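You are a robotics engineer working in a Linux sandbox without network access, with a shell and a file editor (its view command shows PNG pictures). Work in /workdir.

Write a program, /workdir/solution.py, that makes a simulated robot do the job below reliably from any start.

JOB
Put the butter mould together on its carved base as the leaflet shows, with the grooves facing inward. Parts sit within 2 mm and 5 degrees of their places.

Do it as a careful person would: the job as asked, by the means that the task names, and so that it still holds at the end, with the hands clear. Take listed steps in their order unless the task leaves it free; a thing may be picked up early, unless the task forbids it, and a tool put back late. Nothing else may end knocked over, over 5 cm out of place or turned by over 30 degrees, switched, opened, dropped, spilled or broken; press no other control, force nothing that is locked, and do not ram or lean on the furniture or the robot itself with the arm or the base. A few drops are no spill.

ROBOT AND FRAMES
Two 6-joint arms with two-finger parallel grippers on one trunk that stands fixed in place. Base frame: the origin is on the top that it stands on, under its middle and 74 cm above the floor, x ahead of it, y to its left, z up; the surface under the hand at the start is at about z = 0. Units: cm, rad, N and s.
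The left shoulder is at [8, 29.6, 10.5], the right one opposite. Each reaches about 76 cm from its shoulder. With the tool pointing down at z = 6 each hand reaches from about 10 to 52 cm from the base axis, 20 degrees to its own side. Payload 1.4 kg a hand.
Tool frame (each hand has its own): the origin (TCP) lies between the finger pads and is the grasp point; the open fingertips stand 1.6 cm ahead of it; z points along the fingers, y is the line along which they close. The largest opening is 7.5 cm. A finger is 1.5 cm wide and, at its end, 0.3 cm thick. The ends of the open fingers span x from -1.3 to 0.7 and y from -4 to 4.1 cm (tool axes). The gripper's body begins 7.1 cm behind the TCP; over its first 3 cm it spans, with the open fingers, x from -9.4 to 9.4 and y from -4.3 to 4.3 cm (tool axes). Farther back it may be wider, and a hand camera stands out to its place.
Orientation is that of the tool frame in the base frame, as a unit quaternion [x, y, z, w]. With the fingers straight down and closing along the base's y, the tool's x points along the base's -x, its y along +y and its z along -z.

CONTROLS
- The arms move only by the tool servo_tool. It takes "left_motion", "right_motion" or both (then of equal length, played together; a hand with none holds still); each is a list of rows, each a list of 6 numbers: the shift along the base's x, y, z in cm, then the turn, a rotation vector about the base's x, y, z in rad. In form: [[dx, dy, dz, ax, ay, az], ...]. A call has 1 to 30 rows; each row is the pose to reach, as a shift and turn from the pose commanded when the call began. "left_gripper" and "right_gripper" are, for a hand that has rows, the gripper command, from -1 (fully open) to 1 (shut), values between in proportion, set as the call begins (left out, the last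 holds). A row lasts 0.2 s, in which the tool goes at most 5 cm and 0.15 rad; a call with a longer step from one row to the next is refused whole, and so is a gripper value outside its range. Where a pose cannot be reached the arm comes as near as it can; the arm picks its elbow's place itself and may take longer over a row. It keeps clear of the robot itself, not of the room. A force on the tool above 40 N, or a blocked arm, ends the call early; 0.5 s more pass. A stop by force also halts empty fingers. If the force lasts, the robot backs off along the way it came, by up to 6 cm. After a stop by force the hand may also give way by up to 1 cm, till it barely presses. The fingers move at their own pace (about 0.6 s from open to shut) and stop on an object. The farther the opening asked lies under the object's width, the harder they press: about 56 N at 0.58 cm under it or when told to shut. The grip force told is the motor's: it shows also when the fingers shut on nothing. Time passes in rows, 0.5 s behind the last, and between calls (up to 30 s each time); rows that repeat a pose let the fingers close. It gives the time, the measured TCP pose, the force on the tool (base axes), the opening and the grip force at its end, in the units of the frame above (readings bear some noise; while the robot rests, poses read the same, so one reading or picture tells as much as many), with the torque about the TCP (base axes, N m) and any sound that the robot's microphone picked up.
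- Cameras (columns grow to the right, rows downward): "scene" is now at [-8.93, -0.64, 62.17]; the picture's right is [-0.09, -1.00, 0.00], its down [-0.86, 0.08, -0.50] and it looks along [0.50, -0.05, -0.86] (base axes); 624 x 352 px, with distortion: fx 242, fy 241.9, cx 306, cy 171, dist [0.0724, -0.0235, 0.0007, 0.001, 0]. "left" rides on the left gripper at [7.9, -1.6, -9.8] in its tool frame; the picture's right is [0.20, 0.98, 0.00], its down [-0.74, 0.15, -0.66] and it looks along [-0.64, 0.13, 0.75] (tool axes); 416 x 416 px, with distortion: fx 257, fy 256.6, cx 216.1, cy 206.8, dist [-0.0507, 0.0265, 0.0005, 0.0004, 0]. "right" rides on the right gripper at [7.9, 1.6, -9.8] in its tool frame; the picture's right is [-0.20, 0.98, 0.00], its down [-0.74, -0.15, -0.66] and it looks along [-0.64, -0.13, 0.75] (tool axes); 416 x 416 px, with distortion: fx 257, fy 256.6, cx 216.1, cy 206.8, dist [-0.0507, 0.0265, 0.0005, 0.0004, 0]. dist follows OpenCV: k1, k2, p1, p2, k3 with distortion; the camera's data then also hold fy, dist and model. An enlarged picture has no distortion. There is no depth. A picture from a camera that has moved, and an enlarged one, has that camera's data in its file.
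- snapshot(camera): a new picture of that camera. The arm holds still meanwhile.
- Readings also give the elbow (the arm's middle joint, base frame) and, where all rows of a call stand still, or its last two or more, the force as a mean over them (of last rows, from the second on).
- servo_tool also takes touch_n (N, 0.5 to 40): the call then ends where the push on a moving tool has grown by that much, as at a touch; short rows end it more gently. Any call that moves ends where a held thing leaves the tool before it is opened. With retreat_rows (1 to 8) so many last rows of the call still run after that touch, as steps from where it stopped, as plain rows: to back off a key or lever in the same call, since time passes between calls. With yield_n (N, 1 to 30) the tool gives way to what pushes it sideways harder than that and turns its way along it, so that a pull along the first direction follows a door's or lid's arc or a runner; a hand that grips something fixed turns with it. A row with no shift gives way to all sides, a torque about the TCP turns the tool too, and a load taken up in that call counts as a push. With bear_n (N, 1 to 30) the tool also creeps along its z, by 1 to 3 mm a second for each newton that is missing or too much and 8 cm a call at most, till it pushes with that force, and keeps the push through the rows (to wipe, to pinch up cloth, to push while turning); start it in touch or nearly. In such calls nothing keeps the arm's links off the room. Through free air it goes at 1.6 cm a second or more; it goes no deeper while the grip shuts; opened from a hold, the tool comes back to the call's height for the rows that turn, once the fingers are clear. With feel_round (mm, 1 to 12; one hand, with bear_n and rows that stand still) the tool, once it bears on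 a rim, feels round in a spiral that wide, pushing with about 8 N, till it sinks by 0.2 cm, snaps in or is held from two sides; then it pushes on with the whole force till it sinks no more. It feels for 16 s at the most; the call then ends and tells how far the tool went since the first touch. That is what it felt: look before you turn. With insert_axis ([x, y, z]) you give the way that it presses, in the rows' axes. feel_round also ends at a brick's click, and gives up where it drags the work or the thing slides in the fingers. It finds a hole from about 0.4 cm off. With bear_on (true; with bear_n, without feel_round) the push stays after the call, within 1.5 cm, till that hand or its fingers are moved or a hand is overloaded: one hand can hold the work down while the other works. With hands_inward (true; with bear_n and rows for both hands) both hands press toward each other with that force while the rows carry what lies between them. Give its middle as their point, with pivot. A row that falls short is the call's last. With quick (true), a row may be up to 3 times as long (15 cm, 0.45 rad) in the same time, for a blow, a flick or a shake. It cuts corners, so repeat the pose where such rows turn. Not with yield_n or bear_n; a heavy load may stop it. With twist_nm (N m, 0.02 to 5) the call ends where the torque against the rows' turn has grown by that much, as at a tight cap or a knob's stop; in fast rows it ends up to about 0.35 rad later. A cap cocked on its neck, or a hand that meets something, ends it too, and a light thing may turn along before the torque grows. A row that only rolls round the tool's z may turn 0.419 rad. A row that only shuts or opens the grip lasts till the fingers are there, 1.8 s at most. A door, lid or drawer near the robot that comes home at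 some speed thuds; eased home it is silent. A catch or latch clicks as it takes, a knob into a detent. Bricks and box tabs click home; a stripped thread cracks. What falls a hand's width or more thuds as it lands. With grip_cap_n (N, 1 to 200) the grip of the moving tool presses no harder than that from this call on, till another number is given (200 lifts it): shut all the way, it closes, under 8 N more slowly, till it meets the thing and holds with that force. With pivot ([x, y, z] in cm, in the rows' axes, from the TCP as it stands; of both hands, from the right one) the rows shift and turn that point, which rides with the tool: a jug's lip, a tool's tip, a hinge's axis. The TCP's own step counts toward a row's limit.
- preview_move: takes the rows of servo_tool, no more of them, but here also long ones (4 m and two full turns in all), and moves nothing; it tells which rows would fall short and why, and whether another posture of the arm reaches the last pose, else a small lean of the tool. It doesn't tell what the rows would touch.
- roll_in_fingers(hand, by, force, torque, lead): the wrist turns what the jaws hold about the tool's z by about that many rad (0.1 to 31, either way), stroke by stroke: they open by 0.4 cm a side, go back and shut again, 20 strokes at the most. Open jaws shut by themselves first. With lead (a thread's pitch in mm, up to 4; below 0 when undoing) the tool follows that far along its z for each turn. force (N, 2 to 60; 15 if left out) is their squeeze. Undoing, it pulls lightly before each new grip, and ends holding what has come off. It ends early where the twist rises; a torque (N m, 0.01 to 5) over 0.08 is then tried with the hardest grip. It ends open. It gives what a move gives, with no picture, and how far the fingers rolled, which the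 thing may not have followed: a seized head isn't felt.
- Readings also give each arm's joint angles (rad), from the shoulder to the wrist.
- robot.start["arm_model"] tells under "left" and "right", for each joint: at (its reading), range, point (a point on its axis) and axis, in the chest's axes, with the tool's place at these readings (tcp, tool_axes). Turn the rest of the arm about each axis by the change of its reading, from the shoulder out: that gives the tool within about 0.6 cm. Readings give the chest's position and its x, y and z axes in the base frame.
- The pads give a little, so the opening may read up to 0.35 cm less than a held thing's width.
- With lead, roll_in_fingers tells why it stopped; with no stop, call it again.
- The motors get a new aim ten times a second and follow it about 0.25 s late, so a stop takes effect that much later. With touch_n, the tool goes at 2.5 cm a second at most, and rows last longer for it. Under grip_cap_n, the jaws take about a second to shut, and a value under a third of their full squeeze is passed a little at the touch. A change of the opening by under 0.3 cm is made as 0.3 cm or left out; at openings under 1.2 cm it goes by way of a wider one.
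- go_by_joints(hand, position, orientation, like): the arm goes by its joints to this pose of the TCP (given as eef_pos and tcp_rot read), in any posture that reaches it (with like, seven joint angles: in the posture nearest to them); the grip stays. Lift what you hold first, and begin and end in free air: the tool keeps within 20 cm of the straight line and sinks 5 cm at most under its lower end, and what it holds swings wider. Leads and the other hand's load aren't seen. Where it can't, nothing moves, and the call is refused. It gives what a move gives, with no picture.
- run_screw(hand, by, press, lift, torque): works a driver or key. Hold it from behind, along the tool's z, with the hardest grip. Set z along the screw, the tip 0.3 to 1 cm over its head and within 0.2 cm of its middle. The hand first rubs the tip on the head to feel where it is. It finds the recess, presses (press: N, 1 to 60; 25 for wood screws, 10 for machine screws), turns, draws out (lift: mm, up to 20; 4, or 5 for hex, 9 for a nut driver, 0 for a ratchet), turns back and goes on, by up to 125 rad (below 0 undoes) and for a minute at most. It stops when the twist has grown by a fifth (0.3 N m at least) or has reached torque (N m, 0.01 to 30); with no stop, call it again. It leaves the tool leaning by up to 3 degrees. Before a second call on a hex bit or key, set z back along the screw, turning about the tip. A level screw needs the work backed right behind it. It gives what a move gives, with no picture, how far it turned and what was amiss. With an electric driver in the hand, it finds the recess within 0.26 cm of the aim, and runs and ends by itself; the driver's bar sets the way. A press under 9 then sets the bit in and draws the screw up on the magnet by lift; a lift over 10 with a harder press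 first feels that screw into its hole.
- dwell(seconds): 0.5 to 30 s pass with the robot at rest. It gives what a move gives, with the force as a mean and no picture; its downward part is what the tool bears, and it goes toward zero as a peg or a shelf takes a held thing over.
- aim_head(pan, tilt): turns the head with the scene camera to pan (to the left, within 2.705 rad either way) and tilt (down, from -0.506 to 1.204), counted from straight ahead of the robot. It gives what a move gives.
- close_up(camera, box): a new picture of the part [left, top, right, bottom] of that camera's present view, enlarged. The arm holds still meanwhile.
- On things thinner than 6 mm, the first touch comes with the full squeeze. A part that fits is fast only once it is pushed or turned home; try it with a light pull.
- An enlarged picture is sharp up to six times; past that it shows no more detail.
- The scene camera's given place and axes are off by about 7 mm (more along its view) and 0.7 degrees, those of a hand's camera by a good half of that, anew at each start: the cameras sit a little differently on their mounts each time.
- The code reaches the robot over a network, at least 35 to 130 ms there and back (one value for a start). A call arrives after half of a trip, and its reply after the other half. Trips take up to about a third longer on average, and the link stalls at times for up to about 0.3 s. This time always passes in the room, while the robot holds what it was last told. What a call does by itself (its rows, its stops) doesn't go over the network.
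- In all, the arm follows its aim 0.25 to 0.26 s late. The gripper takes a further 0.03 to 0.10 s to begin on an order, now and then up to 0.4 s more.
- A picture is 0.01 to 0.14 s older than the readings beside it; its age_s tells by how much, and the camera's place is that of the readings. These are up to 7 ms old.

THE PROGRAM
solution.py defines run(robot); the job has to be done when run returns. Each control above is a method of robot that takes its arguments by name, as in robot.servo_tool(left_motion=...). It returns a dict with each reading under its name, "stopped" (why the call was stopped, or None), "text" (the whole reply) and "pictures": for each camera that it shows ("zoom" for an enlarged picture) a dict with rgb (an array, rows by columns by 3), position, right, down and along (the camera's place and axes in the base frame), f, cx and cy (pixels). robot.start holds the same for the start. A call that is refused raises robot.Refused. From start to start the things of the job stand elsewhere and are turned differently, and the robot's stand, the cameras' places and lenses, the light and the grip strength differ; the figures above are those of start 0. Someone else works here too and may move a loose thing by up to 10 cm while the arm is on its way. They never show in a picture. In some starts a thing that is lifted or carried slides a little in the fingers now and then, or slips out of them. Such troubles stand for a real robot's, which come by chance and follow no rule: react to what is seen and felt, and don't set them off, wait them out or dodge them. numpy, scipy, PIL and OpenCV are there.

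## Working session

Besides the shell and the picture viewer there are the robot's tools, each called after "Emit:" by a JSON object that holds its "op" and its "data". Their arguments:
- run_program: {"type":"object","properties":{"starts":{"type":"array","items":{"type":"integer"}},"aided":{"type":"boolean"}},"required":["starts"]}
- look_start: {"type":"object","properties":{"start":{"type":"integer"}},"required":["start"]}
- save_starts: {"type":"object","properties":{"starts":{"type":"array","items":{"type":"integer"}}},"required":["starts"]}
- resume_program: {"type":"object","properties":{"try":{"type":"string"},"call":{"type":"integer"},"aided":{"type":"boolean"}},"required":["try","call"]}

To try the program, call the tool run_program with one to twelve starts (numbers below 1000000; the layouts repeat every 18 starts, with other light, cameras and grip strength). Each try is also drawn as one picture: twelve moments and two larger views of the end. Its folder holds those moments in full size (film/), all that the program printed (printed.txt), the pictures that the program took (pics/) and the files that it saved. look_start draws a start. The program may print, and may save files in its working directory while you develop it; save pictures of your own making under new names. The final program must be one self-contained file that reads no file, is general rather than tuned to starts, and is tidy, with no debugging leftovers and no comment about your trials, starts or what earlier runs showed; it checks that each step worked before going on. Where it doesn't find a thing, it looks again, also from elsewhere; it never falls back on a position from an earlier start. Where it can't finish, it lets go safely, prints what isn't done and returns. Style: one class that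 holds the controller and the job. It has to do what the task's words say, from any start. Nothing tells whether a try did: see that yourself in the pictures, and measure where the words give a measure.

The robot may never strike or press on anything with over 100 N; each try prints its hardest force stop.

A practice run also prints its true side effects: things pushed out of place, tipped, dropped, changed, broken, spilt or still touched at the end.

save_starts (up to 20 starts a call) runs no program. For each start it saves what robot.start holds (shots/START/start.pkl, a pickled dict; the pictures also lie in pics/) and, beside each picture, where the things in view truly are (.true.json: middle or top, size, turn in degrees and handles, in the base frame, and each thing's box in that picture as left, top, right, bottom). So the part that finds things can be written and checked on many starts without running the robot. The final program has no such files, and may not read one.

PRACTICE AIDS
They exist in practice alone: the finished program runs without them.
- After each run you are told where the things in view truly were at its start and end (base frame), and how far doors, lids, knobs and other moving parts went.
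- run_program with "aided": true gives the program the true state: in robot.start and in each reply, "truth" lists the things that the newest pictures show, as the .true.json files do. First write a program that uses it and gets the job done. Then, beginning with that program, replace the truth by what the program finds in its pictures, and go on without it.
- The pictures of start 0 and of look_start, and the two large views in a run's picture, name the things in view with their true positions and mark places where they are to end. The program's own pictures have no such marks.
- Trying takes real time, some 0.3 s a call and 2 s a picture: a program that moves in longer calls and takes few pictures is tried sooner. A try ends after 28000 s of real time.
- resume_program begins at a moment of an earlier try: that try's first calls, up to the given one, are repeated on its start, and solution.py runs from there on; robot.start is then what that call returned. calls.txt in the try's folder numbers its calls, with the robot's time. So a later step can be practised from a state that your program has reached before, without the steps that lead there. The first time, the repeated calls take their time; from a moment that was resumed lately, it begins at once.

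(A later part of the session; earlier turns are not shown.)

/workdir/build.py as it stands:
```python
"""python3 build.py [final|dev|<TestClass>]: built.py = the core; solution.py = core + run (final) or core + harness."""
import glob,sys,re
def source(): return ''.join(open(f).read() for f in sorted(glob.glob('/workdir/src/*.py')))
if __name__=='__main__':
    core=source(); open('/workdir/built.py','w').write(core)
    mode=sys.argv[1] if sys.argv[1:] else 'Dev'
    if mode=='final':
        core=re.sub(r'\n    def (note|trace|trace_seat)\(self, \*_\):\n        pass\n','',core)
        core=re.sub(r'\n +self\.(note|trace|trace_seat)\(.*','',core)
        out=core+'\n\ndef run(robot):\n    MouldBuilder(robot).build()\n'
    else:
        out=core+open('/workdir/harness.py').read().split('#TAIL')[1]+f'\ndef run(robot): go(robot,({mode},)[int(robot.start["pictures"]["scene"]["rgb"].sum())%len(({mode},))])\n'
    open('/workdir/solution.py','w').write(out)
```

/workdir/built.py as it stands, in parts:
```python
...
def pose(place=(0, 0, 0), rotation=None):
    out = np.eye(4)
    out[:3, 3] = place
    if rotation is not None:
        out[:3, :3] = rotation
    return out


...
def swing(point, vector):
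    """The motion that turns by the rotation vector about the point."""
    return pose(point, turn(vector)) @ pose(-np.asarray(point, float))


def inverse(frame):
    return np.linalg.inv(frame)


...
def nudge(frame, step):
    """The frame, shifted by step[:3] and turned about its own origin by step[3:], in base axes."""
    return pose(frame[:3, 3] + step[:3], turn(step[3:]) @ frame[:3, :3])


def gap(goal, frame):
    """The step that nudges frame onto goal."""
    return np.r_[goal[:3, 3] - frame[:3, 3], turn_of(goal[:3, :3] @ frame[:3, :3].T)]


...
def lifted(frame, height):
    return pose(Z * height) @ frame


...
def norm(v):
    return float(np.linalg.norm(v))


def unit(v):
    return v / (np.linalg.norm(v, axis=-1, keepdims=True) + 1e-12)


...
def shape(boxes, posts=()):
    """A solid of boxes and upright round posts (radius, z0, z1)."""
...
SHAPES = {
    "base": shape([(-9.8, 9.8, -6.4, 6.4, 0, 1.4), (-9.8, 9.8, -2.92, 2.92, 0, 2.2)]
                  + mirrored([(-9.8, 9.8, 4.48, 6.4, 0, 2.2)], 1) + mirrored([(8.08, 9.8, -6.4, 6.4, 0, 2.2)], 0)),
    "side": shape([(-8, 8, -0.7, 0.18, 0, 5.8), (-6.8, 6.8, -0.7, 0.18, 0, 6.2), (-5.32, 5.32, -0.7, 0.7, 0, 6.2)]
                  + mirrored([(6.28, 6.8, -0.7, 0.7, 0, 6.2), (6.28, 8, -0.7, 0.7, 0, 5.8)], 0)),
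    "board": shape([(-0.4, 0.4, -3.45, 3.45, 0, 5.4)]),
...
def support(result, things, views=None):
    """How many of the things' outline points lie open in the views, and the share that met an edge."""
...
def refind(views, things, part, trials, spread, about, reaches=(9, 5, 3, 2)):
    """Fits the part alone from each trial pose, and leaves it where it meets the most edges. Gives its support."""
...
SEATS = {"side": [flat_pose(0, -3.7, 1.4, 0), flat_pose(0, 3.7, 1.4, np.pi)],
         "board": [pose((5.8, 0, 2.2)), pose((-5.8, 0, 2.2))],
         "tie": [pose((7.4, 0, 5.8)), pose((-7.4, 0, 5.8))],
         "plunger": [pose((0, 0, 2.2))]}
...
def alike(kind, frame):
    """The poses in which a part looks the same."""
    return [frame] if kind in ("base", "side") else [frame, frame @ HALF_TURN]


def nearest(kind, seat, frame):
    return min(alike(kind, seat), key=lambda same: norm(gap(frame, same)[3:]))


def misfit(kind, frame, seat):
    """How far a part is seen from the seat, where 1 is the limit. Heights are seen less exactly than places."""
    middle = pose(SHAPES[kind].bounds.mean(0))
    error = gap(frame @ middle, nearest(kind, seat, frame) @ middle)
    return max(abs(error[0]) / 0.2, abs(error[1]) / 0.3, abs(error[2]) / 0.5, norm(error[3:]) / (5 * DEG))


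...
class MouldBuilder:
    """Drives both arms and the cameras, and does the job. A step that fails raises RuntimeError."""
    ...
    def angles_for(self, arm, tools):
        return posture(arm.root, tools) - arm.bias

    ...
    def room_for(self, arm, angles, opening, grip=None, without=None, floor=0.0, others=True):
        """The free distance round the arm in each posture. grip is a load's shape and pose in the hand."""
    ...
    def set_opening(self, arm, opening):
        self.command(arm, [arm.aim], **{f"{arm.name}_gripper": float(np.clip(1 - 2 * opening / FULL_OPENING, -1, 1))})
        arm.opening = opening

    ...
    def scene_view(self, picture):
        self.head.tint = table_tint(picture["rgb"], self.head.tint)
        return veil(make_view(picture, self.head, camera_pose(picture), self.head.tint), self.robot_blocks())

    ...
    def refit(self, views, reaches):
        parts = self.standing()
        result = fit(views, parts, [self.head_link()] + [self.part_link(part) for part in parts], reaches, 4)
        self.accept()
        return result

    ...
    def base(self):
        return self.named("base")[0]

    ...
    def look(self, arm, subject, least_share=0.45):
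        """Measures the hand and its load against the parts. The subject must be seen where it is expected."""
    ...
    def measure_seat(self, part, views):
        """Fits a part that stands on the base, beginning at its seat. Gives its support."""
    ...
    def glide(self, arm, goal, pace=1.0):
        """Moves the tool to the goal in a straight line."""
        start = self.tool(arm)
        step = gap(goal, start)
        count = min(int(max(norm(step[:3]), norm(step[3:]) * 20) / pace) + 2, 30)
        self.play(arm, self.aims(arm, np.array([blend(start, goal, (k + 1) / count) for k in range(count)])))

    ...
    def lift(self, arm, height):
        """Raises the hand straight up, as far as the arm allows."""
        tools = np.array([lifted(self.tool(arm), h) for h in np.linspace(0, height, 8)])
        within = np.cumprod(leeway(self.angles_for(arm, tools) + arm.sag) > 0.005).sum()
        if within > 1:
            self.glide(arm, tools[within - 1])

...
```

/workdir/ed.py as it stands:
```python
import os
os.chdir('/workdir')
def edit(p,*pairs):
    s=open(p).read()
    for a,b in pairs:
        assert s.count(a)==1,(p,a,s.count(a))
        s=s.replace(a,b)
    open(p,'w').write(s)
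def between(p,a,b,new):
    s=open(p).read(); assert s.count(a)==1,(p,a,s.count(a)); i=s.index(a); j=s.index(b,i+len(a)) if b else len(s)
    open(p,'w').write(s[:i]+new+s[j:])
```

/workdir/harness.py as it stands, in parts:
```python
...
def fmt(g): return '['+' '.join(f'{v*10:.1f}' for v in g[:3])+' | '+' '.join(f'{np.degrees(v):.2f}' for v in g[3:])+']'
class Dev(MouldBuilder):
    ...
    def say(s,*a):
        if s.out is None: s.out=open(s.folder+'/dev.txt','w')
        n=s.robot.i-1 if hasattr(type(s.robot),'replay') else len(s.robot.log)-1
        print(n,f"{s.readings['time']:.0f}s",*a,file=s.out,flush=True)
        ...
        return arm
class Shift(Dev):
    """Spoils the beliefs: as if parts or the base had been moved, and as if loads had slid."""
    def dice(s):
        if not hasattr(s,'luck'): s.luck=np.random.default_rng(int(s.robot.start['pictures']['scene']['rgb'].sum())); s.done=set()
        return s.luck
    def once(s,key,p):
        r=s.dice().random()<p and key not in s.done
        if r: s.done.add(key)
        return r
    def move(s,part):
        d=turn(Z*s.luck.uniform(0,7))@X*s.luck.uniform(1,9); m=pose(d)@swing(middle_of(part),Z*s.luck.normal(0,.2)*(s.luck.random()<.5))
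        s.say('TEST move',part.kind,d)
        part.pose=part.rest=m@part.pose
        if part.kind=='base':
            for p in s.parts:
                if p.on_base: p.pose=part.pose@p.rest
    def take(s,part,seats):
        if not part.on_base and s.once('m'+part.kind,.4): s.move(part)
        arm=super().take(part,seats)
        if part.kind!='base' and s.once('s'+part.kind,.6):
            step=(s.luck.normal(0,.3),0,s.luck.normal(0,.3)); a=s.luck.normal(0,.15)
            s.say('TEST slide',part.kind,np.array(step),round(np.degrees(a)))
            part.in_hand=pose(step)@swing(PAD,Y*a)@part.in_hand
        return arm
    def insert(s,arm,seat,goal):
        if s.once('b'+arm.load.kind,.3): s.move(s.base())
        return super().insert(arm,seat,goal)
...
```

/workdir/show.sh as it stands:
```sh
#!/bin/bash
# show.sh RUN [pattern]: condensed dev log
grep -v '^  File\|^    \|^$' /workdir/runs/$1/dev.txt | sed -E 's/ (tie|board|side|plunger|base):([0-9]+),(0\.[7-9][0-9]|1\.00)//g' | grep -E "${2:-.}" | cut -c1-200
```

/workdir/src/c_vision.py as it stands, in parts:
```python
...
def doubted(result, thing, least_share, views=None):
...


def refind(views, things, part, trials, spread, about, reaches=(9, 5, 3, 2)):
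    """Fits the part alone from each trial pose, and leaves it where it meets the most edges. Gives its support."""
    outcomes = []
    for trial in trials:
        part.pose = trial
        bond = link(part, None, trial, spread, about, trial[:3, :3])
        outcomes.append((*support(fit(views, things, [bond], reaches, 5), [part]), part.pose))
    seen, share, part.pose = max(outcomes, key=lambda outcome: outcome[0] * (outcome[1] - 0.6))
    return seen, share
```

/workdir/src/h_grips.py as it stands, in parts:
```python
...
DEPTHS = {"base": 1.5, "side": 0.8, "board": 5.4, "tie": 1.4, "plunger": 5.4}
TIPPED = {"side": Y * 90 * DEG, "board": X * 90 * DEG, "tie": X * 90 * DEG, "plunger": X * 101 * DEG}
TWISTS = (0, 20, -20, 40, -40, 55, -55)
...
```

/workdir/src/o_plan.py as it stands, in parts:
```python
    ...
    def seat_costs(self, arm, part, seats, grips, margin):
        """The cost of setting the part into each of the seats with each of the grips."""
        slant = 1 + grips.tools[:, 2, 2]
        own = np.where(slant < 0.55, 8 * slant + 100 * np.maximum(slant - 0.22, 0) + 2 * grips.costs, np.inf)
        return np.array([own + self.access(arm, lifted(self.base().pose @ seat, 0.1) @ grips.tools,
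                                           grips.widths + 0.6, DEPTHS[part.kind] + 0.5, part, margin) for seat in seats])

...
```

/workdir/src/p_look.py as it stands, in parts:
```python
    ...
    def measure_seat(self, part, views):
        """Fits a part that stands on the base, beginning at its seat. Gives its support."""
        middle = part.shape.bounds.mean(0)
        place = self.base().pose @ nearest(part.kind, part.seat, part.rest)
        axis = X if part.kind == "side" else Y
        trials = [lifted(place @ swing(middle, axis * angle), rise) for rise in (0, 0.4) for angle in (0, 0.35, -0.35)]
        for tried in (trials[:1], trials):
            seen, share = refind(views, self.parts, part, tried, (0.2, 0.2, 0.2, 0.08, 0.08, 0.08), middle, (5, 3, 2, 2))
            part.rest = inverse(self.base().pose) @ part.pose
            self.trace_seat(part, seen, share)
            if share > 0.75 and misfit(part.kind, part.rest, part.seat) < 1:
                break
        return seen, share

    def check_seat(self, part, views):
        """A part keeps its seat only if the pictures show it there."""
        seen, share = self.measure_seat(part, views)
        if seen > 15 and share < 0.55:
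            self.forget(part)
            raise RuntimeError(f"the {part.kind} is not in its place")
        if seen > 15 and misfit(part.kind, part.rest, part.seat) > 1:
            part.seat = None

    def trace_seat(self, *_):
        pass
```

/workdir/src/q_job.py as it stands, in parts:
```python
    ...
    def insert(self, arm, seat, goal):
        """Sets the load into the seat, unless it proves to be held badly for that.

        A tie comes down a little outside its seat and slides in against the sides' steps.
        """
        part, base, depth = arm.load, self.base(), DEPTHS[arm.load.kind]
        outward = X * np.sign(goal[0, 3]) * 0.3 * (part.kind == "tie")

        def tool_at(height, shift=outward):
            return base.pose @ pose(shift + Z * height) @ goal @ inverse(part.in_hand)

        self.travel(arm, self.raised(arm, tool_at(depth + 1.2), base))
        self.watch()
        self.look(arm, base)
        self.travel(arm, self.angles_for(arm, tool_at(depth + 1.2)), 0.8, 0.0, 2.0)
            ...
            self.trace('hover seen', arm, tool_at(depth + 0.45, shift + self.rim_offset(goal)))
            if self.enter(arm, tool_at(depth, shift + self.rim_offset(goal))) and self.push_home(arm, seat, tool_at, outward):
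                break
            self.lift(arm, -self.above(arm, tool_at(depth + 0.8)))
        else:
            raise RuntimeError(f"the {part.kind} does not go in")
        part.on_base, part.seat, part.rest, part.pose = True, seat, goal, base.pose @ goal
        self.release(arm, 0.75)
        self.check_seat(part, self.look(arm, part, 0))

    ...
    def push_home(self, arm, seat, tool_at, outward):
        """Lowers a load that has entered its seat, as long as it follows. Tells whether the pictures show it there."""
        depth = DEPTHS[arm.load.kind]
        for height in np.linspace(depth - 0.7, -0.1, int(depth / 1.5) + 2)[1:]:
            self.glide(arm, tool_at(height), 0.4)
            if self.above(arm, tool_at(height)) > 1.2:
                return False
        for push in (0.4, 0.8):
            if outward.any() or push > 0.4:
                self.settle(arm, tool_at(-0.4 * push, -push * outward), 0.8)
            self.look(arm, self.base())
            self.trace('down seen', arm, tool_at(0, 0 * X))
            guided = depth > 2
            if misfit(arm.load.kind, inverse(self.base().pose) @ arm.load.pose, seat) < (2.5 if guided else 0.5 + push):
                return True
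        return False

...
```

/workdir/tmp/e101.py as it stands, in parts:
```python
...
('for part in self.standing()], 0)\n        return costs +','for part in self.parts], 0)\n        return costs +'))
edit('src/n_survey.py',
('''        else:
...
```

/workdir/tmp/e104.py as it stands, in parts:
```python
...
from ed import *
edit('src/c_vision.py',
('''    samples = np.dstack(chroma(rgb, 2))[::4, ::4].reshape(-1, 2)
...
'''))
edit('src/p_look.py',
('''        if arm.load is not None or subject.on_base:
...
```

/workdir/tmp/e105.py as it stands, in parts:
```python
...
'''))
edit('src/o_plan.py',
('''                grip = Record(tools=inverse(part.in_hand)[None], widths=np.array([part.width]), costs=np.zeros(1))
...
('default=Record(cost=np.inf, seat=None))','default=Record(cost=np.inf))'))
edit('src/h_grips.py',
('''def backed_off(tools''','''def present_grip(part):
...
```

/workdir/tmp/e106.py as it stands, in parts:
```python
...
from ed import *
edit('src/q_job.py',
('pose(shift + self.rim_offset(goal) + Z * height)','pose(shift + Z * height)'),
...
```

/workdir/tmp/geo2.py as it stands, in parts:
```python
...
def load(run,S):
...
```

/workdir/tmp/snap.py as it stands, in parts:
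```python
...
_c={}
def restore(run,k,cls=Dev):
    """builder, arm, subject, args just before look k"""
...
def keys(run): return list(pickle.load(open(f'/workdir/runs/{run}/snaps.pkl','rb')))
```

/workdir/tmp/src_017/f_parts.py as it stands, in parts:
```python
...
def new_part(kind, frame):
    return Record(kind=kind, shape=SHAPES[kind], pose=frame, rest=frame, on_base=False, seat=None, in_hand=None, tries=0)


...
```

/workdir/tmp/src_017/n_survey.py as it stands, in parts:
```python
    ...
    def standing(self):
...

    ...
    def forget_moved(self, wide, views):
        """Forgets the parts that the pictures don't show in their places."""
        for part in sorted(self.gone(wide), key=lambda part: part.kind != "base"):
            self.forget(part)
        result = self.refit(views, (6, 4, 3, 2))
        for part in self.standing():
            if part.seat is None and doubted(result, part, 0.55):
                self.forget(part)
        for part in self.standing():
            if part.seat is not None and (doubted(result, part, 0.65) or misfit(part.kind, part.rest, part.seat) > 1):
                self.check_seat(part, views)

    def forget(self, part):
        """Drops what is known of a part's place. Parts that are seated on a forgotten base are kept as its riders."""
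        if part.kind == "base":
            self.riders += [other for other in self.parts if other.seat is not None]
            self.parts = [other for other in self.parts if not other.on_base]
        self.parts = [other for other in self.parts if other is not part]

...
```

View /workdir/tmp/m.jpg

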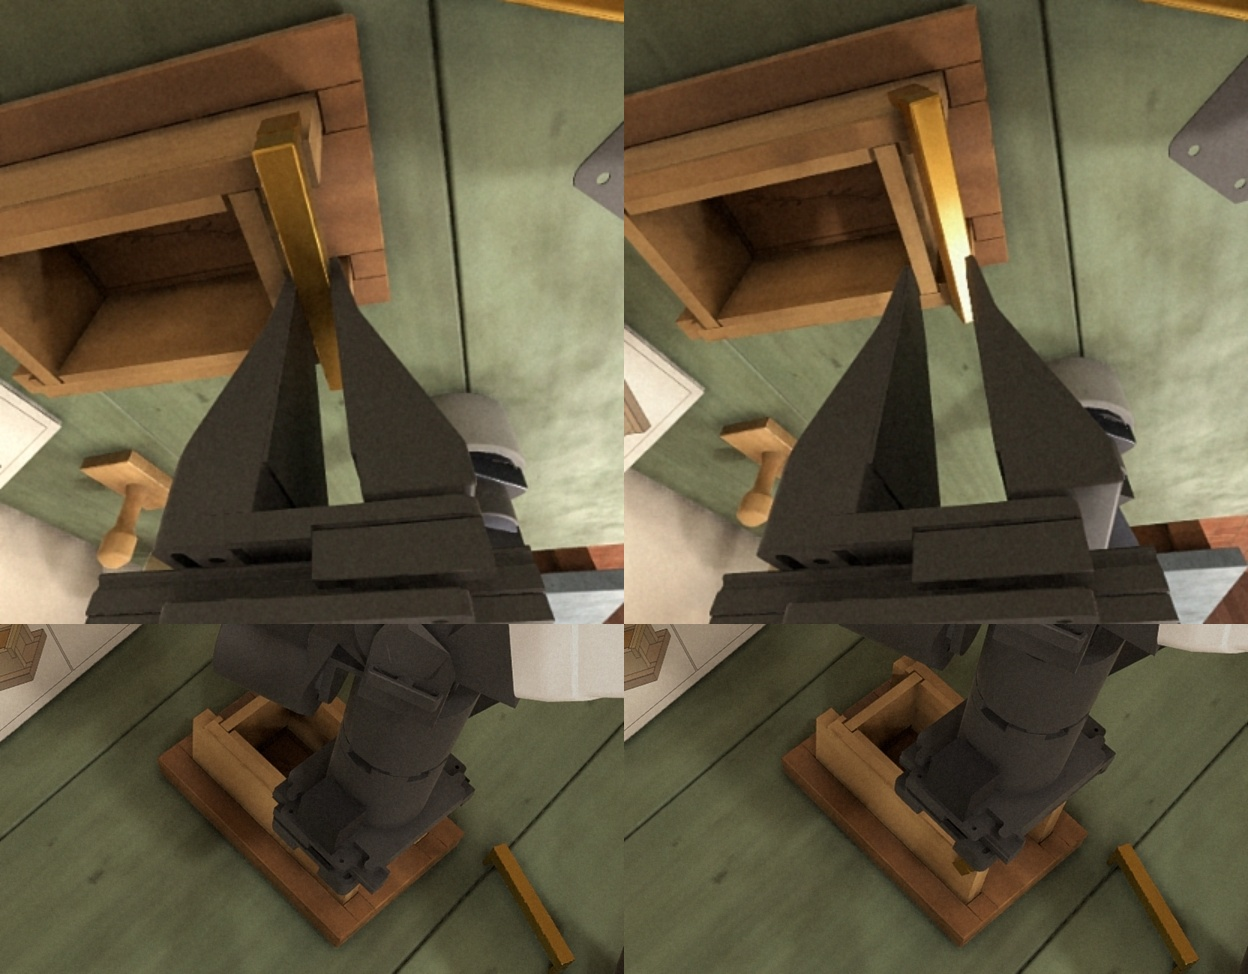

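```bash
cd /workdir && cat tmp/snap.py; cat tmp/t_looks.py | head -40; ls tmp | tr '\n' ' '
```

```text
import sys; sys.path.insert(0,'/workdir')
from dev import *
load_src()
from harness import *
class R(Replay): replay=True
_c={}
def restore(run,k,cls=Dev):
    """builder, arm, subject, args just before look k"""
    if run not in _c: _c.clear(); _c[run]=(pickle.load(open(f'/workdir/runs/{run}/log.pkl','rb')),pickle.load(open(f'/workdir/runs/{run}/snaps.pkl','rb')))
    log,snaps=_c[run]; n,parts,arms,head,room,arm,subject,a,readings=pickle.loads(snaps[k])
    b=cls.__new__(cls); b.robot=R(log); b.robot.i=n+1; b.readings=readings; b.parts,b.arms,b.head,b.room=parts,arms,head,room
    b.clutter=[]; b.chance=np.random.default_rng(1); b.folder='/workdir/tmp/rep'; b.out=sys.stdout; b.count=k-1
    return b,arm,subject,a
def keys(run): return list(pickle.load(open(f'/workdir/runs/{run}/snaps.pkl','rb')))
"""replays logged looks with the current source; prints support and pose results to a pickle"""
exec(open('/workdir/tmp/snap.py').read())
import io
out={}
class Q(Dev):
    def note(s,arm,result,rough): s.last=result; s.notes=getattr(s,'notes',0)+1
for run in sys.argv[2:]:
    for k in keys(run):
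        b,arm,subject,a=restore(run,k,Q); b.out=io.StringIO(); b.failed_grips=[]; b.riders=[]
        try: MouldBuilder.look(b,arm,subject,*a); err=None
        except RuntimeError as e: err=str(e)
        r=b.last; hv=[m.view for m in r.found if m.view.size[0]==416]
        out[run,k]=dict(err=err,tool=b.tool(arm),load=None if arm.load is None else arm.load.pose,base=b.base().pose,subject=subject.pose,
            stand=support(r,b.standing(),hv),held=support(r,[arm.load],hv) if arm.load else (0,0),notes=b.notes)
pickle.dump(out,open(sys.argv[1],'wb'))
a.png arm.py b.png built_012.py c.png c_looks.py col.py collect.py e101.py e102.py e103.py e104.py e105.py e106.py ev1.py f2.py fing.py fing2.py fing3.py geo.py geo2.py geo3.py h3.py hand.py hands13.pkl hyst.py hyst2.py k.py lay.py layouts.pkl leaf.py looks.py looks012.pkl looks_a.pkl looks_b.pkl m.jpg m.png map_013_start19.pkl map_013_start21.pkl map_013_start25.pkl map_013_start26.pkl map_014_start32.pkl map_014_start37.pkl map_014_start43.pkl map_014_start44.pkl map_015_start54.pkl map_015_start59.pkl map_015_start60.pkl map_015_start65.pkl movers.py o1.txt o2.txt pic.py reach2.py rep replay.py rp s_down.py seat1.py seat2.py settle2.py settle_stats.py settles.pkl snap.py src_015 src_017 t1.py t67.py t_arm.py t_base.py t_base2.py t_clutter.py t_det.py t_det2.py t_edge.py t_gone.py t_looks.py t_lying.py t_mount.py t_plan.py t_room.py t_tint.py t_x.py v.jpg v2.jpg v_looks.py 
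```

```bash
cd /workdir && cat > tmp/t_seat.py <<'E'
exec(open('/workdir/tmp/snap.py').read())
import io
class Q(Dev):
    def note(s,*a): pass
for run in sys.argv[1:]:
    for k in keys(run):
        b,arm,subject,a=restore(run,k,Q); b.out=io.StringIO(); b.failed_grips=[]; b.riders=[]
        if a!=(0,) or subject.kind!='tie': continue
        views=MouldBuilder.look(b,arm,subject,*a); part=subject
        middle=part.shape.bounds.mean(0); place=b.base().pose@nearest(part.kind,part.seat,part.rest)
        out=np.sign(nearest(part.kind,part.seat,part.rest)[0,0]*part.seat[0,3]); txt=f'{run[-8:]} {k} '
        for rise,angle,dx in ((0,0,0),(.4,0,0),(0,.35,0),(.4,.35,0),(.2,.35,-.1),(0,-.35,0)):
            seen,share=refind(views,b.parts,part,[lifted(place@pose(X*dx*out)@swing(middle,Y*angle*out),rise)],(0.2,0.2,0.2,0.08,0.08,0.08),middle,(5,3,2,2))
            g=gap(inverse(b.base().pose)@part.pose@pose(middle),inverse(b.base().pose)@place@pose(middle)); sg=np.sign(part.seat[0,3])
            txt+=f'| {seen} {share:.2f} x{g[0]*10*sg:.0f} z{g[2]*10:.0f} a{np.degrees(g[4])*sg:.0f} '
        print(txt,flush=True)
E
python3 tmp/t_seat.py 022_start114 022_start112 022_start113 022_start115 022_start116 022_start117 022_start118 022_start119
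```

```text
start114 37 | 42 0.72 x-1 z-0 a1 | 45 0.78 x-0 z3 a1 | 82 0.48 x-0 z2 a19 | 82 0.50 x-0 z3 a18 | 90 0.66 x-3 z3 a25 | 90 0.51 x1 z0 a-20 
start114 68 | 56 0.80 x1 z2 a-2 | 84 0.85 x1 z2 a-2 | 82 0.83 x-0 z2 a12 | 43 0.67 x-1 z2 a15 | 74 0.84 x-0 z2 a13 | 106 0.49 x1 z1 a-15 
start114 77 | 106 0.95 x1 z0 a0 | 106 0.96 x1 z1 a-0 | 141 0.91 x-1 z1 a10 | 97 0.81 x-2 z2 a13 | 141 0.91 x-1 z2 a10 | 150 0.49 x1 z2 a-15 
start114 96 | 32 1.00 x1 z1 a1 | 32 1.00 x1 z1 a2 | 81 0.37 x-1 z1 a20 | 56 0.58 x-1 z1 a17 | 35 0.79 x-3 z2 a17 | 96 0.45 x-0 z1 a-16 
start112 35 | 146 0.97 x0 z-0 a-0 | 146 0.98 x0 z1 a-0 | 169 0.64 x-1 z-0 a9 | 178 0.38 x-1 z2 a15 | 114 0.82 x-1 z1 a5 | 163 0.37 x1 z-0 a-16 
start112 42 | 108 0.92 x-0 z0 a0 | 111 0.92 x-0 z1 a-1 | 123 0.34 x1 z1 a19 | 121 0.49 x-2 z2 a16 | 107 0.80 x-1 z1 a9 | 129 0.47 x0 z1 a-15 
start113 37 | 151 0.93 x-1 z0 a0 | 151 0.93 x-1 z0 a0 | 173 0.31 x-1 z0 a22 | 134 0.61 x-1 z1 a10 | 125 0.51 x-2 z0 a12 | 202 0.81 x0 z-0 a-11 
start113 49 | 125 0.95 x1 z-0 a-1 | 120 0.94 x0 z0 a-1 | 161 0.71 x-0 z-0 a10 | 184 0.40 x0 z4 a24 | 160 0.75 x-1 z-0 a9 | 133 0.68 x1 z-0 a-11 
start115 53 | 114 0.98 x-1 z0 a-0 | 114 0.98 x-1 z0 a-0 | 140 0.32 x-0 z1 a18 | 152 0.37 x-2 z2 a17 | 134 0.44 x-2 z2 a16 | 170 0.86 x0 z0 a-8 
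start115 60 | 86 0.98 x0 z0 a0 | 85 0.98 x0 z0 a-0 | 129 0.92 x-0 z0 a8 | 151 0.40 x1 z0 a18 | 136 0.86 x-1 z1 a11 | 53 0.74 x2 z1 a-13 
start116 38 | 107 0.91 x-1 z1 a-0 | 108 0.90 x-1 z1 a0 | 147 0.32 x-1 z0 a14 | 122 0.39 x-1 z2 a17 | 124 0.58 x-2 z1 a13 | 152 0.46 x0 z1 a-17 
start116 45 | 108 0.95 x0 z-0 a1 | 109 0.96 x0 z-0 a1 | 136 0.84 x-2 z-0 a10 | 114 0.67 x-2 z0 a14 | 133 0.87 x-2 z-0 a10 | 109 0.44 x-0 z-0 a-15 
start117 36 | 145 0.94 x-0 z0 a0 | 141 0.93 x-0 z1 a0 | 72 0.53 x-1 z-0 a17 | 141 0.51 x-1 z2 a14 | 145 0.53 x-2 z0 a13 | 155 0.35 x-0 z0 a-14 
start117 43 | 126 0.89 x-0 z0 a0 | 119 0.92 x-0 z1 a0 | 173 0.48 x1 z-3 a21 | 181 0.35 x-0 z5 a22 | 176 0.46 x0 z-3 a23 | 128 0.52 x1 z2 a-16 
start118 35 | 162 0.97 x-0 z-0 a-2 | 141 0.97 x-0 z0 a-3 | 166 0.35 x-1 z0 a16 | 174 0.37 x-1 z1 a17 | 169 0.36 x-1 z1 a17 | 140 0.85 x1 z-0 a-9 
start118 44 | 106 0.97 x-0 z0 a0 | 110 0.96 x-0 z0 a-0 | 100 0.49 x1 z0 a16 | 88 0.37 x-0 z5 a19 | 136 0.61 x-2 z1 a12 | 125 0.55 x-0 z1 a-22 
start119 35 | 106 0.90 x-0 z0 a0 | 139 0.95 x-0 z1 a-2 | 108 0.90 x-1 z0 a6 | 165 0.34 x-1 z2 a16 | 153 0.81 x-1 z0 a5 | 75 0.48 x1 z1 a-13 
start119 42 | 116 0.90 x-0 z-0 a0 | 123 0.85 x0 z2 a1 | 131 0.36 x-0 z0 a11 | 64 0.47 x-2 z2 a17 | 87 0.56 x-2 z1 a15 | 154 0.50 x-1 z1 a-20 
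```

```bash
cd /workdir && cat > tmp/t_final.py <<'E'
"""replays the final survey: free fit of every seated part"""
exec(open('/workdir/tmp/snap.py').read())
import io,glob
class Q(Dev):
    def note(s,*a): pass
def survey_views(b,log,end):
    i=end
    while log[i][0]=='close_up': i-=1
    b.readings=[x for n,kw,x in log[:i] if n=='servo_tool'][-1]
    return [b.scene_view(log[j][2]['pictures']['zoom']) for j in range(i+1,end+1)]
for arg in sys.argv[1:]:
    run,*rest=arg.split(':'); k=int(rest[0]) if rest else keys(run)[-1]
    b,arm,subject,a=restore(run,k,Q); b.out=io.StringIO(); b.failed_grips=[]; b.riders=[]
    views=MouldBuilder.look(b,arm,subject,*a); b.measure_seat(subject,views)
    log=_c[run][0]; views=survey_views(b,log,int(rest[1]) if rest else len(log)-1)
    res=b.refit(views,(6,4,3,2)); txt=run[-8:]
    for part in [p for p in b.parts if p.seat is not None]:
        s0=support(res,[part]); keep=part.pose,part.rest
        seen,share=b.measure_seat(part,views); m=pose(part.shape.bounds.mean(0)); g=gap(part.rest@m,nearest(part.kind,part.seat,part.rest)@m); mf=misfit(part.kind,part.rest,part.seat)
        txt+=f' | {part.kind[:2]} {s0[1]:.2f} {seen} {share:.2f} m{mf:.1f}'+(fmt(g) if mf>.8 else '')
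        part.pose,part.rest=keep
    print(txt,flush=True)
E
python3 tmp/t_final.py 022_start114:37:204 $(ls runs | grep -E '^02[12]')
```

```text
start114 | si 0.94 95 0.95 m0.6 | ti 0.84 32 0.82 m0.5 | bo 0.97 31 0.97 m0.7 | bo 1.00 29 1.00 m0.6 | si 0.90 106 0.90 m0.8[1.6 -0.1 1.3 | -0.04 0.74 0.28]
start100 | bo 1.00 28 0.97 m0.2 | ti 0.97 39 0.95 m0.3 | pl 0.89 26 0.96 m0.4 | si 0.92 76 0.95 m0.4 | ti 0.96 49 0.96 m0.4 | bo 1.00 24 1.00 m0.1 | si 0.99 91 0.99 m0.3
start101 | ti 0.90 57 0.89 m0.6 | bo 1.00 21 1.00 m0.3 | ti 0.99 58 0.88 m0.2 | si 1.00 71 0.97 m0.4 | bo 1.00 25 1.00 m0.1 | pl 0.96 29 0.86 m0.7 | si 0.99 71 0.97 m0.5
start102 | ti 0.93 52 0.97 m0.7 | bo 1.00 22 1.00 m0.2 | si 0.99 77 0.99 m0.2 | si 1.00 66 0.99 m0.3 | bo 1.00 23 0.96 m0.5 | pl 0.92 32 1.00 m0.3 | ti 0.96 53 0.98 m0.4
start103 | ti 0.97 61 0.97 m0.3 | bo 1.00 16 1.00 m0.3 | bo 1.00 21 1.00 m0.1 | pl 0.91 29 0.93 m0.2 | si 0.98 67 0.98 m0.4 | ti 0.97 57 0.97 m0.3 | si 1.00 66 1.00 m0.3
start104 | bo 1.00 22 1.00 m0.2 | bo 1.00 22 1.00 m0.4 | ti 0.93 53 0.94 m0.3 | si 0.99 71 0.99 m0.3 | pl 0.92 24 0.96 m0.4 | ti 0.97 30 0.95 m0.2 | si 0.90 57 0.89 m0.3
start105 | bo 1.00 26 1.00 m0.4 | si 0.85 55 0.87 m0.2 | pl 0.84 24 0.87 m0.3 | bo 1.00 13 1.00 m0.3 | ti 0.99 51 0.98 m0.3 | si 0.92 44 0.89 m0.1 | ti 0.99 48 0.97 m0.5
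start106 | bo 1.00 12 1.00 m0.2 | ti 1.00 59 0.98 m0.3 | ti 1.00 32 0.98 m0.1 | bo 1.00 19 1.00 m0.0 | pl 0.84 36 0.89 m0.5 | si 0.99 49 1.00 m0.1 | si 1.00 75 0.96 m0.4
start107 | bo 1.00 26 1.00 m0.2 | ti 0.90 60 0.90 m0.2 | bo 1.00 22 1.00 m0.3 | ti 0.97 32 0.97 m0.3 | si 0.97 72 1.00 m0.8 | pl 0.81 27 0.92 m0.2 | si 0.98 76 0.97 m0.2
start108 | si 0.98 65 0.97 m0.1 | pl 0.83 46 0.82 m0.3 | bo 1.00 32 1.00 m0.2 | ti 1.00 77 1.00 m0.4 | ti 0.98 75 0.94 m0.7 | si 0.96 52 0.97 m0.1 | bo 1.00 31 1.00 m0.1
start109 | bo 1.00 24 1.00 m0.1 | ti 0.97 71 1.00 m0.8 | ti 0.70 62 0.78 m0.1 | pl 0.92 38 0.92 m0.4 | bo 1.00 18 1.00 m0.0 | si 0.95 62 1.00 m0.6 | si 0.99 85 0.99 m0.2
start110 | bo 1.00 21 1.00 m0.1 | ti 0.97 31 0.97 m0.2 | bo 1.00 21 1.00 m0.3 | ti 0.95 56 0.95 m0.4 | si 0.99 69 1.00 m0.3 | si 0.99 71 0.99 m0.3 | pl 0.92 24 0.87 m0.2
start111 | bo 1.00 25 1.00 m0.3 | si 0.99 81 1.00 m0.4 | bo 1.00 23 1.00 m0.5 | ti 0.94 61 0.95 m0.5 | pl 0.78 24 0.84 m0.4 | si 0.99 71 0.98 m0.3 | ti 0.93 69 0.90 m0.3
start112 | ti 0.98 45 0.98 m0.4 | bo 0.86 23 1.00 m0.3 | bo 1.00 10 1.00 m0.1 | si 0.99 69 0.99 m0.3 | pl 0.89 26 0.88 m0.3 | si 0.99 66 0.97 m0.3 | ti 0.93 61 0.93 m0.3
start113 | bo 1.00 38 1.00 m0.4 | bo 1.00 18 0.94 m0.3 | si 1.00 40 1.00 m0.3 | ti 0.98 61 0.99 m0.6 | ti 0.91 90 0.89 m0.5 | si 0.96 75 0.94 m0.1 | pl 0.68 22 0.88 m3.8[-0.4 1.1 0.1 | -0.30 18.85 0.88]
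start114 | ti 0.84 78 0.89 m0.4 | pl 0.81 25 0.88 m0.2 | si 0.91 80 0.93 m0.3 | ti 0.98 38 0.97 m0.4 | bo 1.00 28 1.00 m0.4 | bo 1.00 30 1.00 m0.4 | si 0.93 85 0.93 m0.7
start115 | si 0.91 66 1.00 m0.1 | bo 1.00 22 1.00 m0.1 | bo 1.00 24 1.00 m0.2 | ti 0.91 43 0.96 m0.2 | ti 0.93 55 0.96 m0.3 | si 0.99 78 0.99 m0.1 | pl 0.94 28 0.93 m0.4
start116 | bo 0.93 21 1.00 m0.4 | ti 0.85 54 0.88 m0.2 | pl 0.70 27 0.85 m0.3 | ti 0.97 33 0.97 m0.4 | si 0.86 75 0.93 m0.4 | bo 0.92 20 1.00 m0.3 | si 0.94 59 0.97 m0.2
start117 | bo 1.00 41 1.00 m0.4 | bo 1.00 22 0.97 m0.3 | ti 0.94 56 0.94 m0.5 | pl 0.82 25 0.84 m0.2 | si 0.95 64 0.98 m0.2 | ti 0.99 75 0.96 m0.3 | si 0.93 69 0.95 m0.2
start118 | bo 0.94 24 1.00 m0.1 | ti 0.99 58 0.98 m0.3 | si 0.94 54 0.94 m0.3 | pl 0.75 24 0.79 m0.4 | si 0.99 72 0.99 m0.4 | bo 1.00 14 1.00 m0.2 | ti 0.96 32 0.97 m0.2
start119 | ti 0.99 30 0.98 m0.2 | ti 0.89 55 0.91 m0.5 | bo 1.00 21 1.00 m0.2 | bo 1.00 21 1.00 m0.1 | si 0.96 63 0.96 m0.3 | pl 0.96 20 0.85 m0.1 | si 0.99 69 0.97 m0.6
start120 | bo 0.97 19 1.00 m0.3 | si 0.99 78 0.99 m0.2 | si 0.96 70 0.98 m0.3 | bo 1.00 22 1.00 m0.3 | ti 0.95 47 1.00 m0.8 | pl 0.97 37 0.95 m0.3 | ti 0.97 50 0.98 m0.2
start121 | ti 0.99 70 0.98 m0.8[-1.6 1.5 1.6 | 0.54 -2.86 0.43] | bo 1.00 30 1.00 m0.1 | bo 1.00 30 1.00 m0.2 | pl 0.84 31 0.94 m0.2 | si 0.97 75 0.97 m0.2 | ti 0.94 77 0.95 m0.3 | si 1.00 71 1.00 m0.2
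start122 | bo 1.00 24 1.00 m0.1 | ti 0.96 33 0.97 m0.3 | bo 1.00 25 1.00 m0.3 | ti 0.90 62 0.92 m0.4 | si 0.99 78 1.00 m0.3 | pl 0.93 29 0.89 m0.4 | si 0.96 71 0.97 m0.2
start123 | bo 1.00 34 1.00 m0.6 | si 0.89 87 0.88 m0.4 | ti 0.97 63 0.98 m0.4 | pl 0.77 30 0.77 m0.3 | bo 1.00 16 1.00 m0.3 | si 0.96 79 0.94 m0.2 | ti 0.98 61 0.98 m0.1
```

```bash
cd /workdir && cat > tmp/t_free.py <<'E'
exec(open('/workdir/tmp/snap.py').read())
import io
for run in sys.argv[1:]:
    txt=run[-8:]; last=None
    for k in keys(run):
        b,arm,subject,a=restore(run,k)
        if arm.load is None or subject.kind!='base' or arm.load.kind=='base': last=None; continue
        part=arm.load; rel=inverse(b.base().pose)@part.pose
        goal=min([s for seat in SEATS[part.kind] for s in alike(part.kind,seat)],key=lambda s:norm(gap(s,rel)*(1,1,0,5,5,5)))
        tool=lifted(b.base().pose@goal,.1)@inverse(part.in_hand)
        f=b.room_for(arm,b.angles_for(arm,tool[None]),part.width+.6,without=part,others=False)[0]
        last=(last or 0)+1
        if last in (1,3) and f<0.02: txt+=f' {k}{part.kind[:2]}:{f:.2f}'
    print(txt,flush=True)
E
python3 tmp/t_free.py $(ls runs | grep -E '^02[12]|^018')
```

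```text
_start10 32ti:0.00 34ti:-0.04 41ti:-0.07
_start12 40ti:-0.03
8_start2 42ti:-0.14
8_start6 34bo:0.00 71ti:-0.16 76ti:0.01
start100 32ti:0.00 34ti:-0.05 39ti:0.02 41ti:-0.06
start101 31ti:0.00 33ti:-0.02 38ti:-0.01 40ti:-0.03
start102 33ti:-0.00 40ti:-0.03
start103 34ti:0.01 39ti:0.02
start104 36ti:-0.02 48ti:-0.10
start105 34ti:0.01 46ti:-0.03
start106 56ti:-0.00 58ti:-0.03
start107 36ti:0.01 48ti:-0.09
start108
start109 38ti:0.01 40ti:-0.01 45ti:0.01
start110 31ti:0.02 33ti:-0.01
start111 54ti:-0.01
start112 38ti:-0.05 40ti:-0.15
start113
start114 40ti:-0.16 42ti:-0.16 60ti:0.01 75ti:-0.01
start115 58ti:-0.02
start116 36ti:0.00 41ti:0.02
start117 41ti:-0.07
start118 31ti:0.02 42ti:-0.02
start119 33ti:-0.03 38ti:0.01
start120 40ti:0.00
start121
start122 37ti:0.01
start123 33ti:-0.13 46ti:-0.04
```

```bash
cd /workdir && ./show.sh 022_start118 | awk '$1>=190 && $1<=230' | cut -c1-250; python3 - <<'E'
import pickle
L=pickle.load(open('/workdir/runs/022_start118/log.pkl','rb'))
for k in range(201,207):
    n,kw,x=L[k]; print(k,n,x.get('time'),x.get('right_eef_pos'),x.get('right_gripper_width'),x['stopped'])
E
```

```text
193 294s   look35 r sw=0.00 hand[0.3 -0.2 0.1 | -0.06 -0.14 -0.06] st=0.5
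193 294s seat tie 162 0.97 [0.4 0.7 -0.4 | 0.39 2.25 -0.85]
193 294s plan tie at [ 57.57 -15.14] n=1 right cost 3.7 slant 23 twist 0 pad [0.  0.  2.6] -> seat [7.4 0.  5.8]
197 299s   look36 r sw=0.15 hand[0.8 0.6 -2.7 | -0.01 -0.06 0.01] st=1.0
197 299s plan tie at [ 57.43 -15.36] n=1 right cost 3.9 slant 23 twist 0 pad [0.  0.  2.6] -> seat [7.4 0.  5.8]
200 303s   look37 r sw=0.00 hand[-0.2 0.2 -0.4 | 0.05 -0.04 0.04] st=0.4 base:76,0.63
203 310s at grip [1.0 0.1 -0.8 | 0.03 0.05 -0.17] F [-0.1, 0.9, -0.3] w 3.12
205 313s plan tie at [ 57.25 -15.39] n=1 right cost 1.3 slant 23 twist 0 pad [0.  0.  2.6] -> seat [7.4 0.  5.8]
206 313s TROUBLE the tie slipped out of the fingers
213 319s survey: base(32.7,-18.1,1.1) board(35.2,-12.7,5.0)S tie(29.3,-24.7,7.0)S side(35.9,-19.6,4.6)S plunger(22.6,16.1,4.2) side(29.3,-16.3,4.6)S board(30.0,-23.3,5.0)S tie(57.4,-15.4,1.3)
213 319s plan tie at [ 57.37 -15.38] n=1 right cost 5.7 slant 23 twist 0 pad [0.  0.  2.6] -> seat [7.4 0.  5.8]
217 326s   look38 r sw=0.00 hand[0.5 -1.4 2.6 | 0.06 -0.10 0.00] st=2.0 base:68,0.62 tie:14,0.42
217 326s plan tie at [ 57.21 -15.34] n=1 right cost 5.5 slant 30 twist 0 pad [0.  0.  2.6] -> seat [7.4 0.  5.8]
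222 339s   look39 r sw=0.15 hand[-1.3 -0.6 -4.4 | -0.23 0.69 -0.05] st=1.1
225 345s at grip [0.1 -1.2 -3.6 | 0.14 0.29 -0.10] F [7.7, 0.4, 1.9] w 3.06
227 348s plan tie at [ 56.89 -15.28] n=1 right cost 1.8 slant 30 twist 0 pad [0.  0.  2.6] -> seat [7.4 0.  5.8]
201 servo_tool 304.6 [56.77, -16.68, 5.59] 3.12 None
202 servo_tool 306.1 [56.81, -16.36, 3.63] 3.12 None
203 servo_tool 310.1 [56.87, -16.25, 3.4] 3.12 None
204 servo_tool 311.2 [56.86, -16.21, 3.41] 1.05 None
205 servo_tool 312.6 [56.79, -16.31, 5.0] 1.08 None
206 servo_tool 313.2 [56.75, -16.1, 5.1] 0.0 stopped in row 1 (right hand): the held thing left the tool; the commanded pose is now the measured one
```

```bash
cd /workdir && cp -r src tmp/src_022 && python3 - <<'E'
from ed import *
edit('src/q_job.py',
 ("X * np.sign(goal[0, 3]) * 0.3 *","X * np.sign(goal[0, 3]) * 0.4 *"),
 ('''            guided = depth > 2
            if misfit(arm.load.kind, inverse(self.base().pose) @ arm.load.pose, seat) < (2.5 if guided else 0.5 + push):
                return True
''','''            seen = inverse(self.base().pose) @ arm.load.pose
            error = misfit(arm.load.kind, seen, seat)
            if error < 2.5 if depth > 2 else error < 0.5 + push and seen[2, 3] - seat[2, 3] < 0.4:
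                return True
'''))
edit('src/o_plan.py',
 ('''        own = np.where(slant < 0.55, 8''','''        over_side = (part.kind == "tie") & (np.abs(carry_pad(grips.tools)[:, 1]) > 2.2)
        own = np.where((slant < 0.55) & ~over_side, 8'''))
edit('src/o_plan.py',("np.abs(carry_pad(grips.tools)[:, 1])","np.abs(grips.tools[:, 1, 3])"))
edit('src/h_grips.py',('TIPPED = ','CLEAN_FIT = {"side": 0.72, "board": 0.72, "tie": 0.88, "plunger": 0.62}\nTIPPED = '))
edit('src/p_look.py',("if share > 0.75 and misfit","if share > CLEAN_FIT[part.kind] and misfit"))
edit('src/n_survey.py',("doubted(result, part, 0.65)","doubted(result, part, CLEAN_FIT[part.kind])"))
edit('src/c_vision.py',("outcome[0] * (outcome[1] - 0.6)","min(outcome[0], 30) * (outcome[1] - 0.6)"))
E
python3 build.py Dev; python3 tmp/t_final.py 022_start114:37:204 $(ls runs | grep -E '^02[12]') | python3 -c "
import sys,re
for l in sys.stdin:
    p=l.strip().split('|',1); print(p[0],[x.strip() for x in re.split(r' \| (?=[a-z])',l.strip())[1:] if float(re.search(r'm(\d+\.\d)',x).group(1))>0.8 or (x.startswith('ti') and float(x.split()[1])<0.88)])"
```

```text
start114  ['ti 0.84 32 0.99 m3.7[2.9 -0.1 4.0 | 0.82 -18.60 -1.47]']
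start100  []
start101  []
start102  []
start103  []
start104  []
start105  []
start106  []
start107  []
start108  []
start109  ['ti 0.70 68 0.93 m2.7[-2.3 1.6 2.6 | 0.93 13.49 0.31]']
start110  []
start111  []
start112  []
start113  []
start114  ['ti 0.84 78 0.89 m0.4']
start115  []
start116  ['ti 0.85 56 0.90 m1.6[-1.6 1.5 1.4 | 0.72 7.92 -0.27]']
start117  []
start118  []
start119  []
start120  []
start121  []
start122  []
start123  []
```

```bash
cd /workdir && python3 - <<'E'
from ed import *
edit('src/p_look.py',("(0.2, 0.2, 0.2, 0.08, 0.08, 0.08), middle","(0.2, 0.2, 0.2, 0.025, 0.025, 0.08), middle"),
 ('''"""A part keeps its seat only if the pictures show it there."""''','''"""A part keeps its seat only if the pictures show it there. Tells whether they show that clearly."""'''),
 ('''            part.seat = None

''','''            part.seat = None
        return part.seat is not None and share > CLEAN_FIT[part.kind]

'''))
edit('src/q_job.py',("        self.check_seat(part, self.look(arm, part, 0))","        part.proofs += self.check_seat(part, self.look(arm, part, 0))"))
edit('src/f_parts.py',("    return Record(kind=kind, shape=SHAPES[kind], pose=frame, rest=frame, on_base=False, seat=None, in_hand=None, tries=0)",
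 '''    """rest is the pose expected on the table, or on the base if the part stands there; in_hand is that in the tool."""
    return Record(kind=kind, shape=SHAPES[kind], pose=frame, rest=frame, on_base=False, seat=None, in_hand=None,
                  tries=0, proofs=0)'''))
between('src/n_survey.py','''        for part in self.standing():
            if part.seat is not None and (doubted''','''    def forget(self''','''        for part in [part for part in self.parts if part.seat is not None]:
            unclear = doubted(result, part, CLEAN_FIT[part.kind] - 0.2 * part.proofs)
            if unclear or misfit(part.kind, part.rest, part.seat) > 1 + 0.2 * part.proofs:
                self.check_seat(part, views)

''')
edit('src/n_survey.py',('''"""Forgets the parts that the pictures don't show in their places."""''','''"""Forgets the parts that the pictures don't show in their places.

        It takes more to doubt a part that a hand's camera has clearly shown in its seat.
        """'''))
E
python3 build.py Dev; cat > tmp/t_post.py <<'E'
exec(open('/workdir/tmp/snap.py').read())
import io
class Q(Dev):
    def note(s,*a): pass
for run in sys.argv[1:]:
    txt=run[-8:]
    for k in keys(run):
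        b,arm,subject,a=restore(run,k,Q); b.out=io.StringIO(); b.failed_grips=[]; b.riders=[]
        if a!=(0,): continue
        views=MouldBuilder.look(b,arm,subject,*a); part=subject
        seen,share=b.measure_seat(part,views); mf=misfit(part.kind,part.rest,part.seat)
        if part.kind=='tie' or mf>.8 or share<CLEAN_FIT[part.kind]+.05: txt+=f' | {k}{part.kind[:2]} {share:.2f} m{mf:.1f}'
    print(txt,flush=True)
E
(python3 tmp/t_post.py $(ls runs | grep -E '^02[12]') > tmp/o1.txt &) ; python3 tmp/t_final.py 022_start114:37:204 $(ls runs | grep -E '^02[12]') | python3 -c "
import sys,re
for l in sys.stdin:
    p=l.strip().split('|',1); r=[x.strip() for x in re.split(r' \| (?=[a-z])',l.strip())[1:] if float(re.search(r'm(\d+\.\d)',x).group(1))>0.8 or (x.startswith('ti') and float(x.split()[1])<0.88)]
    if r: print(p[0],r)"; sleep 45; cat tmp/o1.txt
```

```text
start114  ['ti 0.79 31 0.95 m4.0[3.4 0.2 3.9 | 0.20 -19.80 -0.41]']
start109  ['ti 0.70 53 0.80 m0.5']
start114  ['ti 0.84 77 0.88 m0.5']
start116  ['ti 0.85 53 0.88 m0.3']
start100 | 36ti 1.00 m0.2 | 43ti 0.94 m0.1
start101 | 35ti 0.95 m0.3 | 43ti 0.88 m0.2
start102 | 35ti 0.95 m0.2 | 42ti 0.98 m0.3
start103 | 29bo 0.76 m0.2 | 36ti 0.93 m0.2 | 43ti 0.99 m0.3
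start104 | 38ti 0.96 m0.4 | 50ti 0.95 m0.2
start105 | 36ti 0.95 m0.2 | 48ti 0.98 m0.2
start106 | 53ti 0.99 m0.2 | 60ti 1.00 m0.1
start107 | 38ti 0.96 m0.2 | 50ti 0.93 m0.1
start108 | 35ti 0.91 m0.1 | 42ti 0.99 m0.1
start109 | 42ti 0.98 m0.7 | 49ti 0.96 m0.1
start110 | 35ti 0.85 m0.3 | 42ti 0.91 m0.3
start111 | 35ti 0.96 m0.3 | 59ti 0.83 m0.3
start112 | 35ti 0.97 m0.2 | 42ti 0.92 m0.3
start113 | 37ti 0.93 m0.4 | 49ti 0.95 m0.2
start114 | 37ti 0.74 m0.3 | 68ti 0.83 m0.3 | 77ti 0.96 m0.3 | 96ti 1.00 m0.4
start115 | 53ti 0.98 m0.3 | 60ti 0.98 m0.1
start116 | 38ti 0.91 m0.3 | 45ti 0.95 m0.2
start117 | 36ti 0.94 m0.2 | 43ti 0.90 m0.1
start118 | 35ti 0.93 m0.3 | 44ti 0.96 m0.2
start119 | 35ti 0.90 m0.2 | 42ti 0.89 m0.3
start120 | 35ti 0.99 m0.3 | 42ti 0.93 m0.4
start121 | 36ti 0.93 m0.2 | 43ti 0.97 m0.2
start122 | 39ti 0.92 m0.6 | 51ti 0.94 m0.3
start123 | 35ti 0.94 m0.3 | 48ti 0.99 m0.2
```

```bash
cd /workdir && python3 - <<'E'
from ed import *
edit('harness.py',("class Shift(Dev):",'''class Fall(Dev):
    """Lets the first part of each kind fall from about 10 cm, a little way toward the base."""
    def take(s,part,seats):
        arm=super().take(part,seats)
        if not hasattr(s,'dropped'): s.dropped=set(); s.luck=np.random.default_rng(int(s.robot.start['pictures']['scene']['rgb'].sum()))
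        if part.kind!='base' and part.kind not in s.dropped:
            s.dropped.add(part.kind)
            h=s.luck.uniform(6,10); way=unit((s.base().pose[:3,3]-part.pose[:3,3])*(1,1,0))*s.luck.uniform(0,6)
            try: s.lift(arm,h); s.glide(arm,nudge(s.tool(arm),np.r_[way,s.luck.normal(0,.1,3)]))
            except RuntimeError: pass
            s.say('TEST drop',part.kind,round(h+2,1)); s.set_opening(arm,part.width+1); s.lift(arm,3); s.set_opening(arm,0)
        return arm
    def report(s,t):
        super().report(t); s.same=getattr(s,'same',0)+1 if 'cannot find' in str(t) or 'no way' in str(t) else 0
        if s.same>=3: raise KeyError('stuck')
class Shift(Dev):'''))
E
python3 build.py Fall
```

```text
(no output)
```

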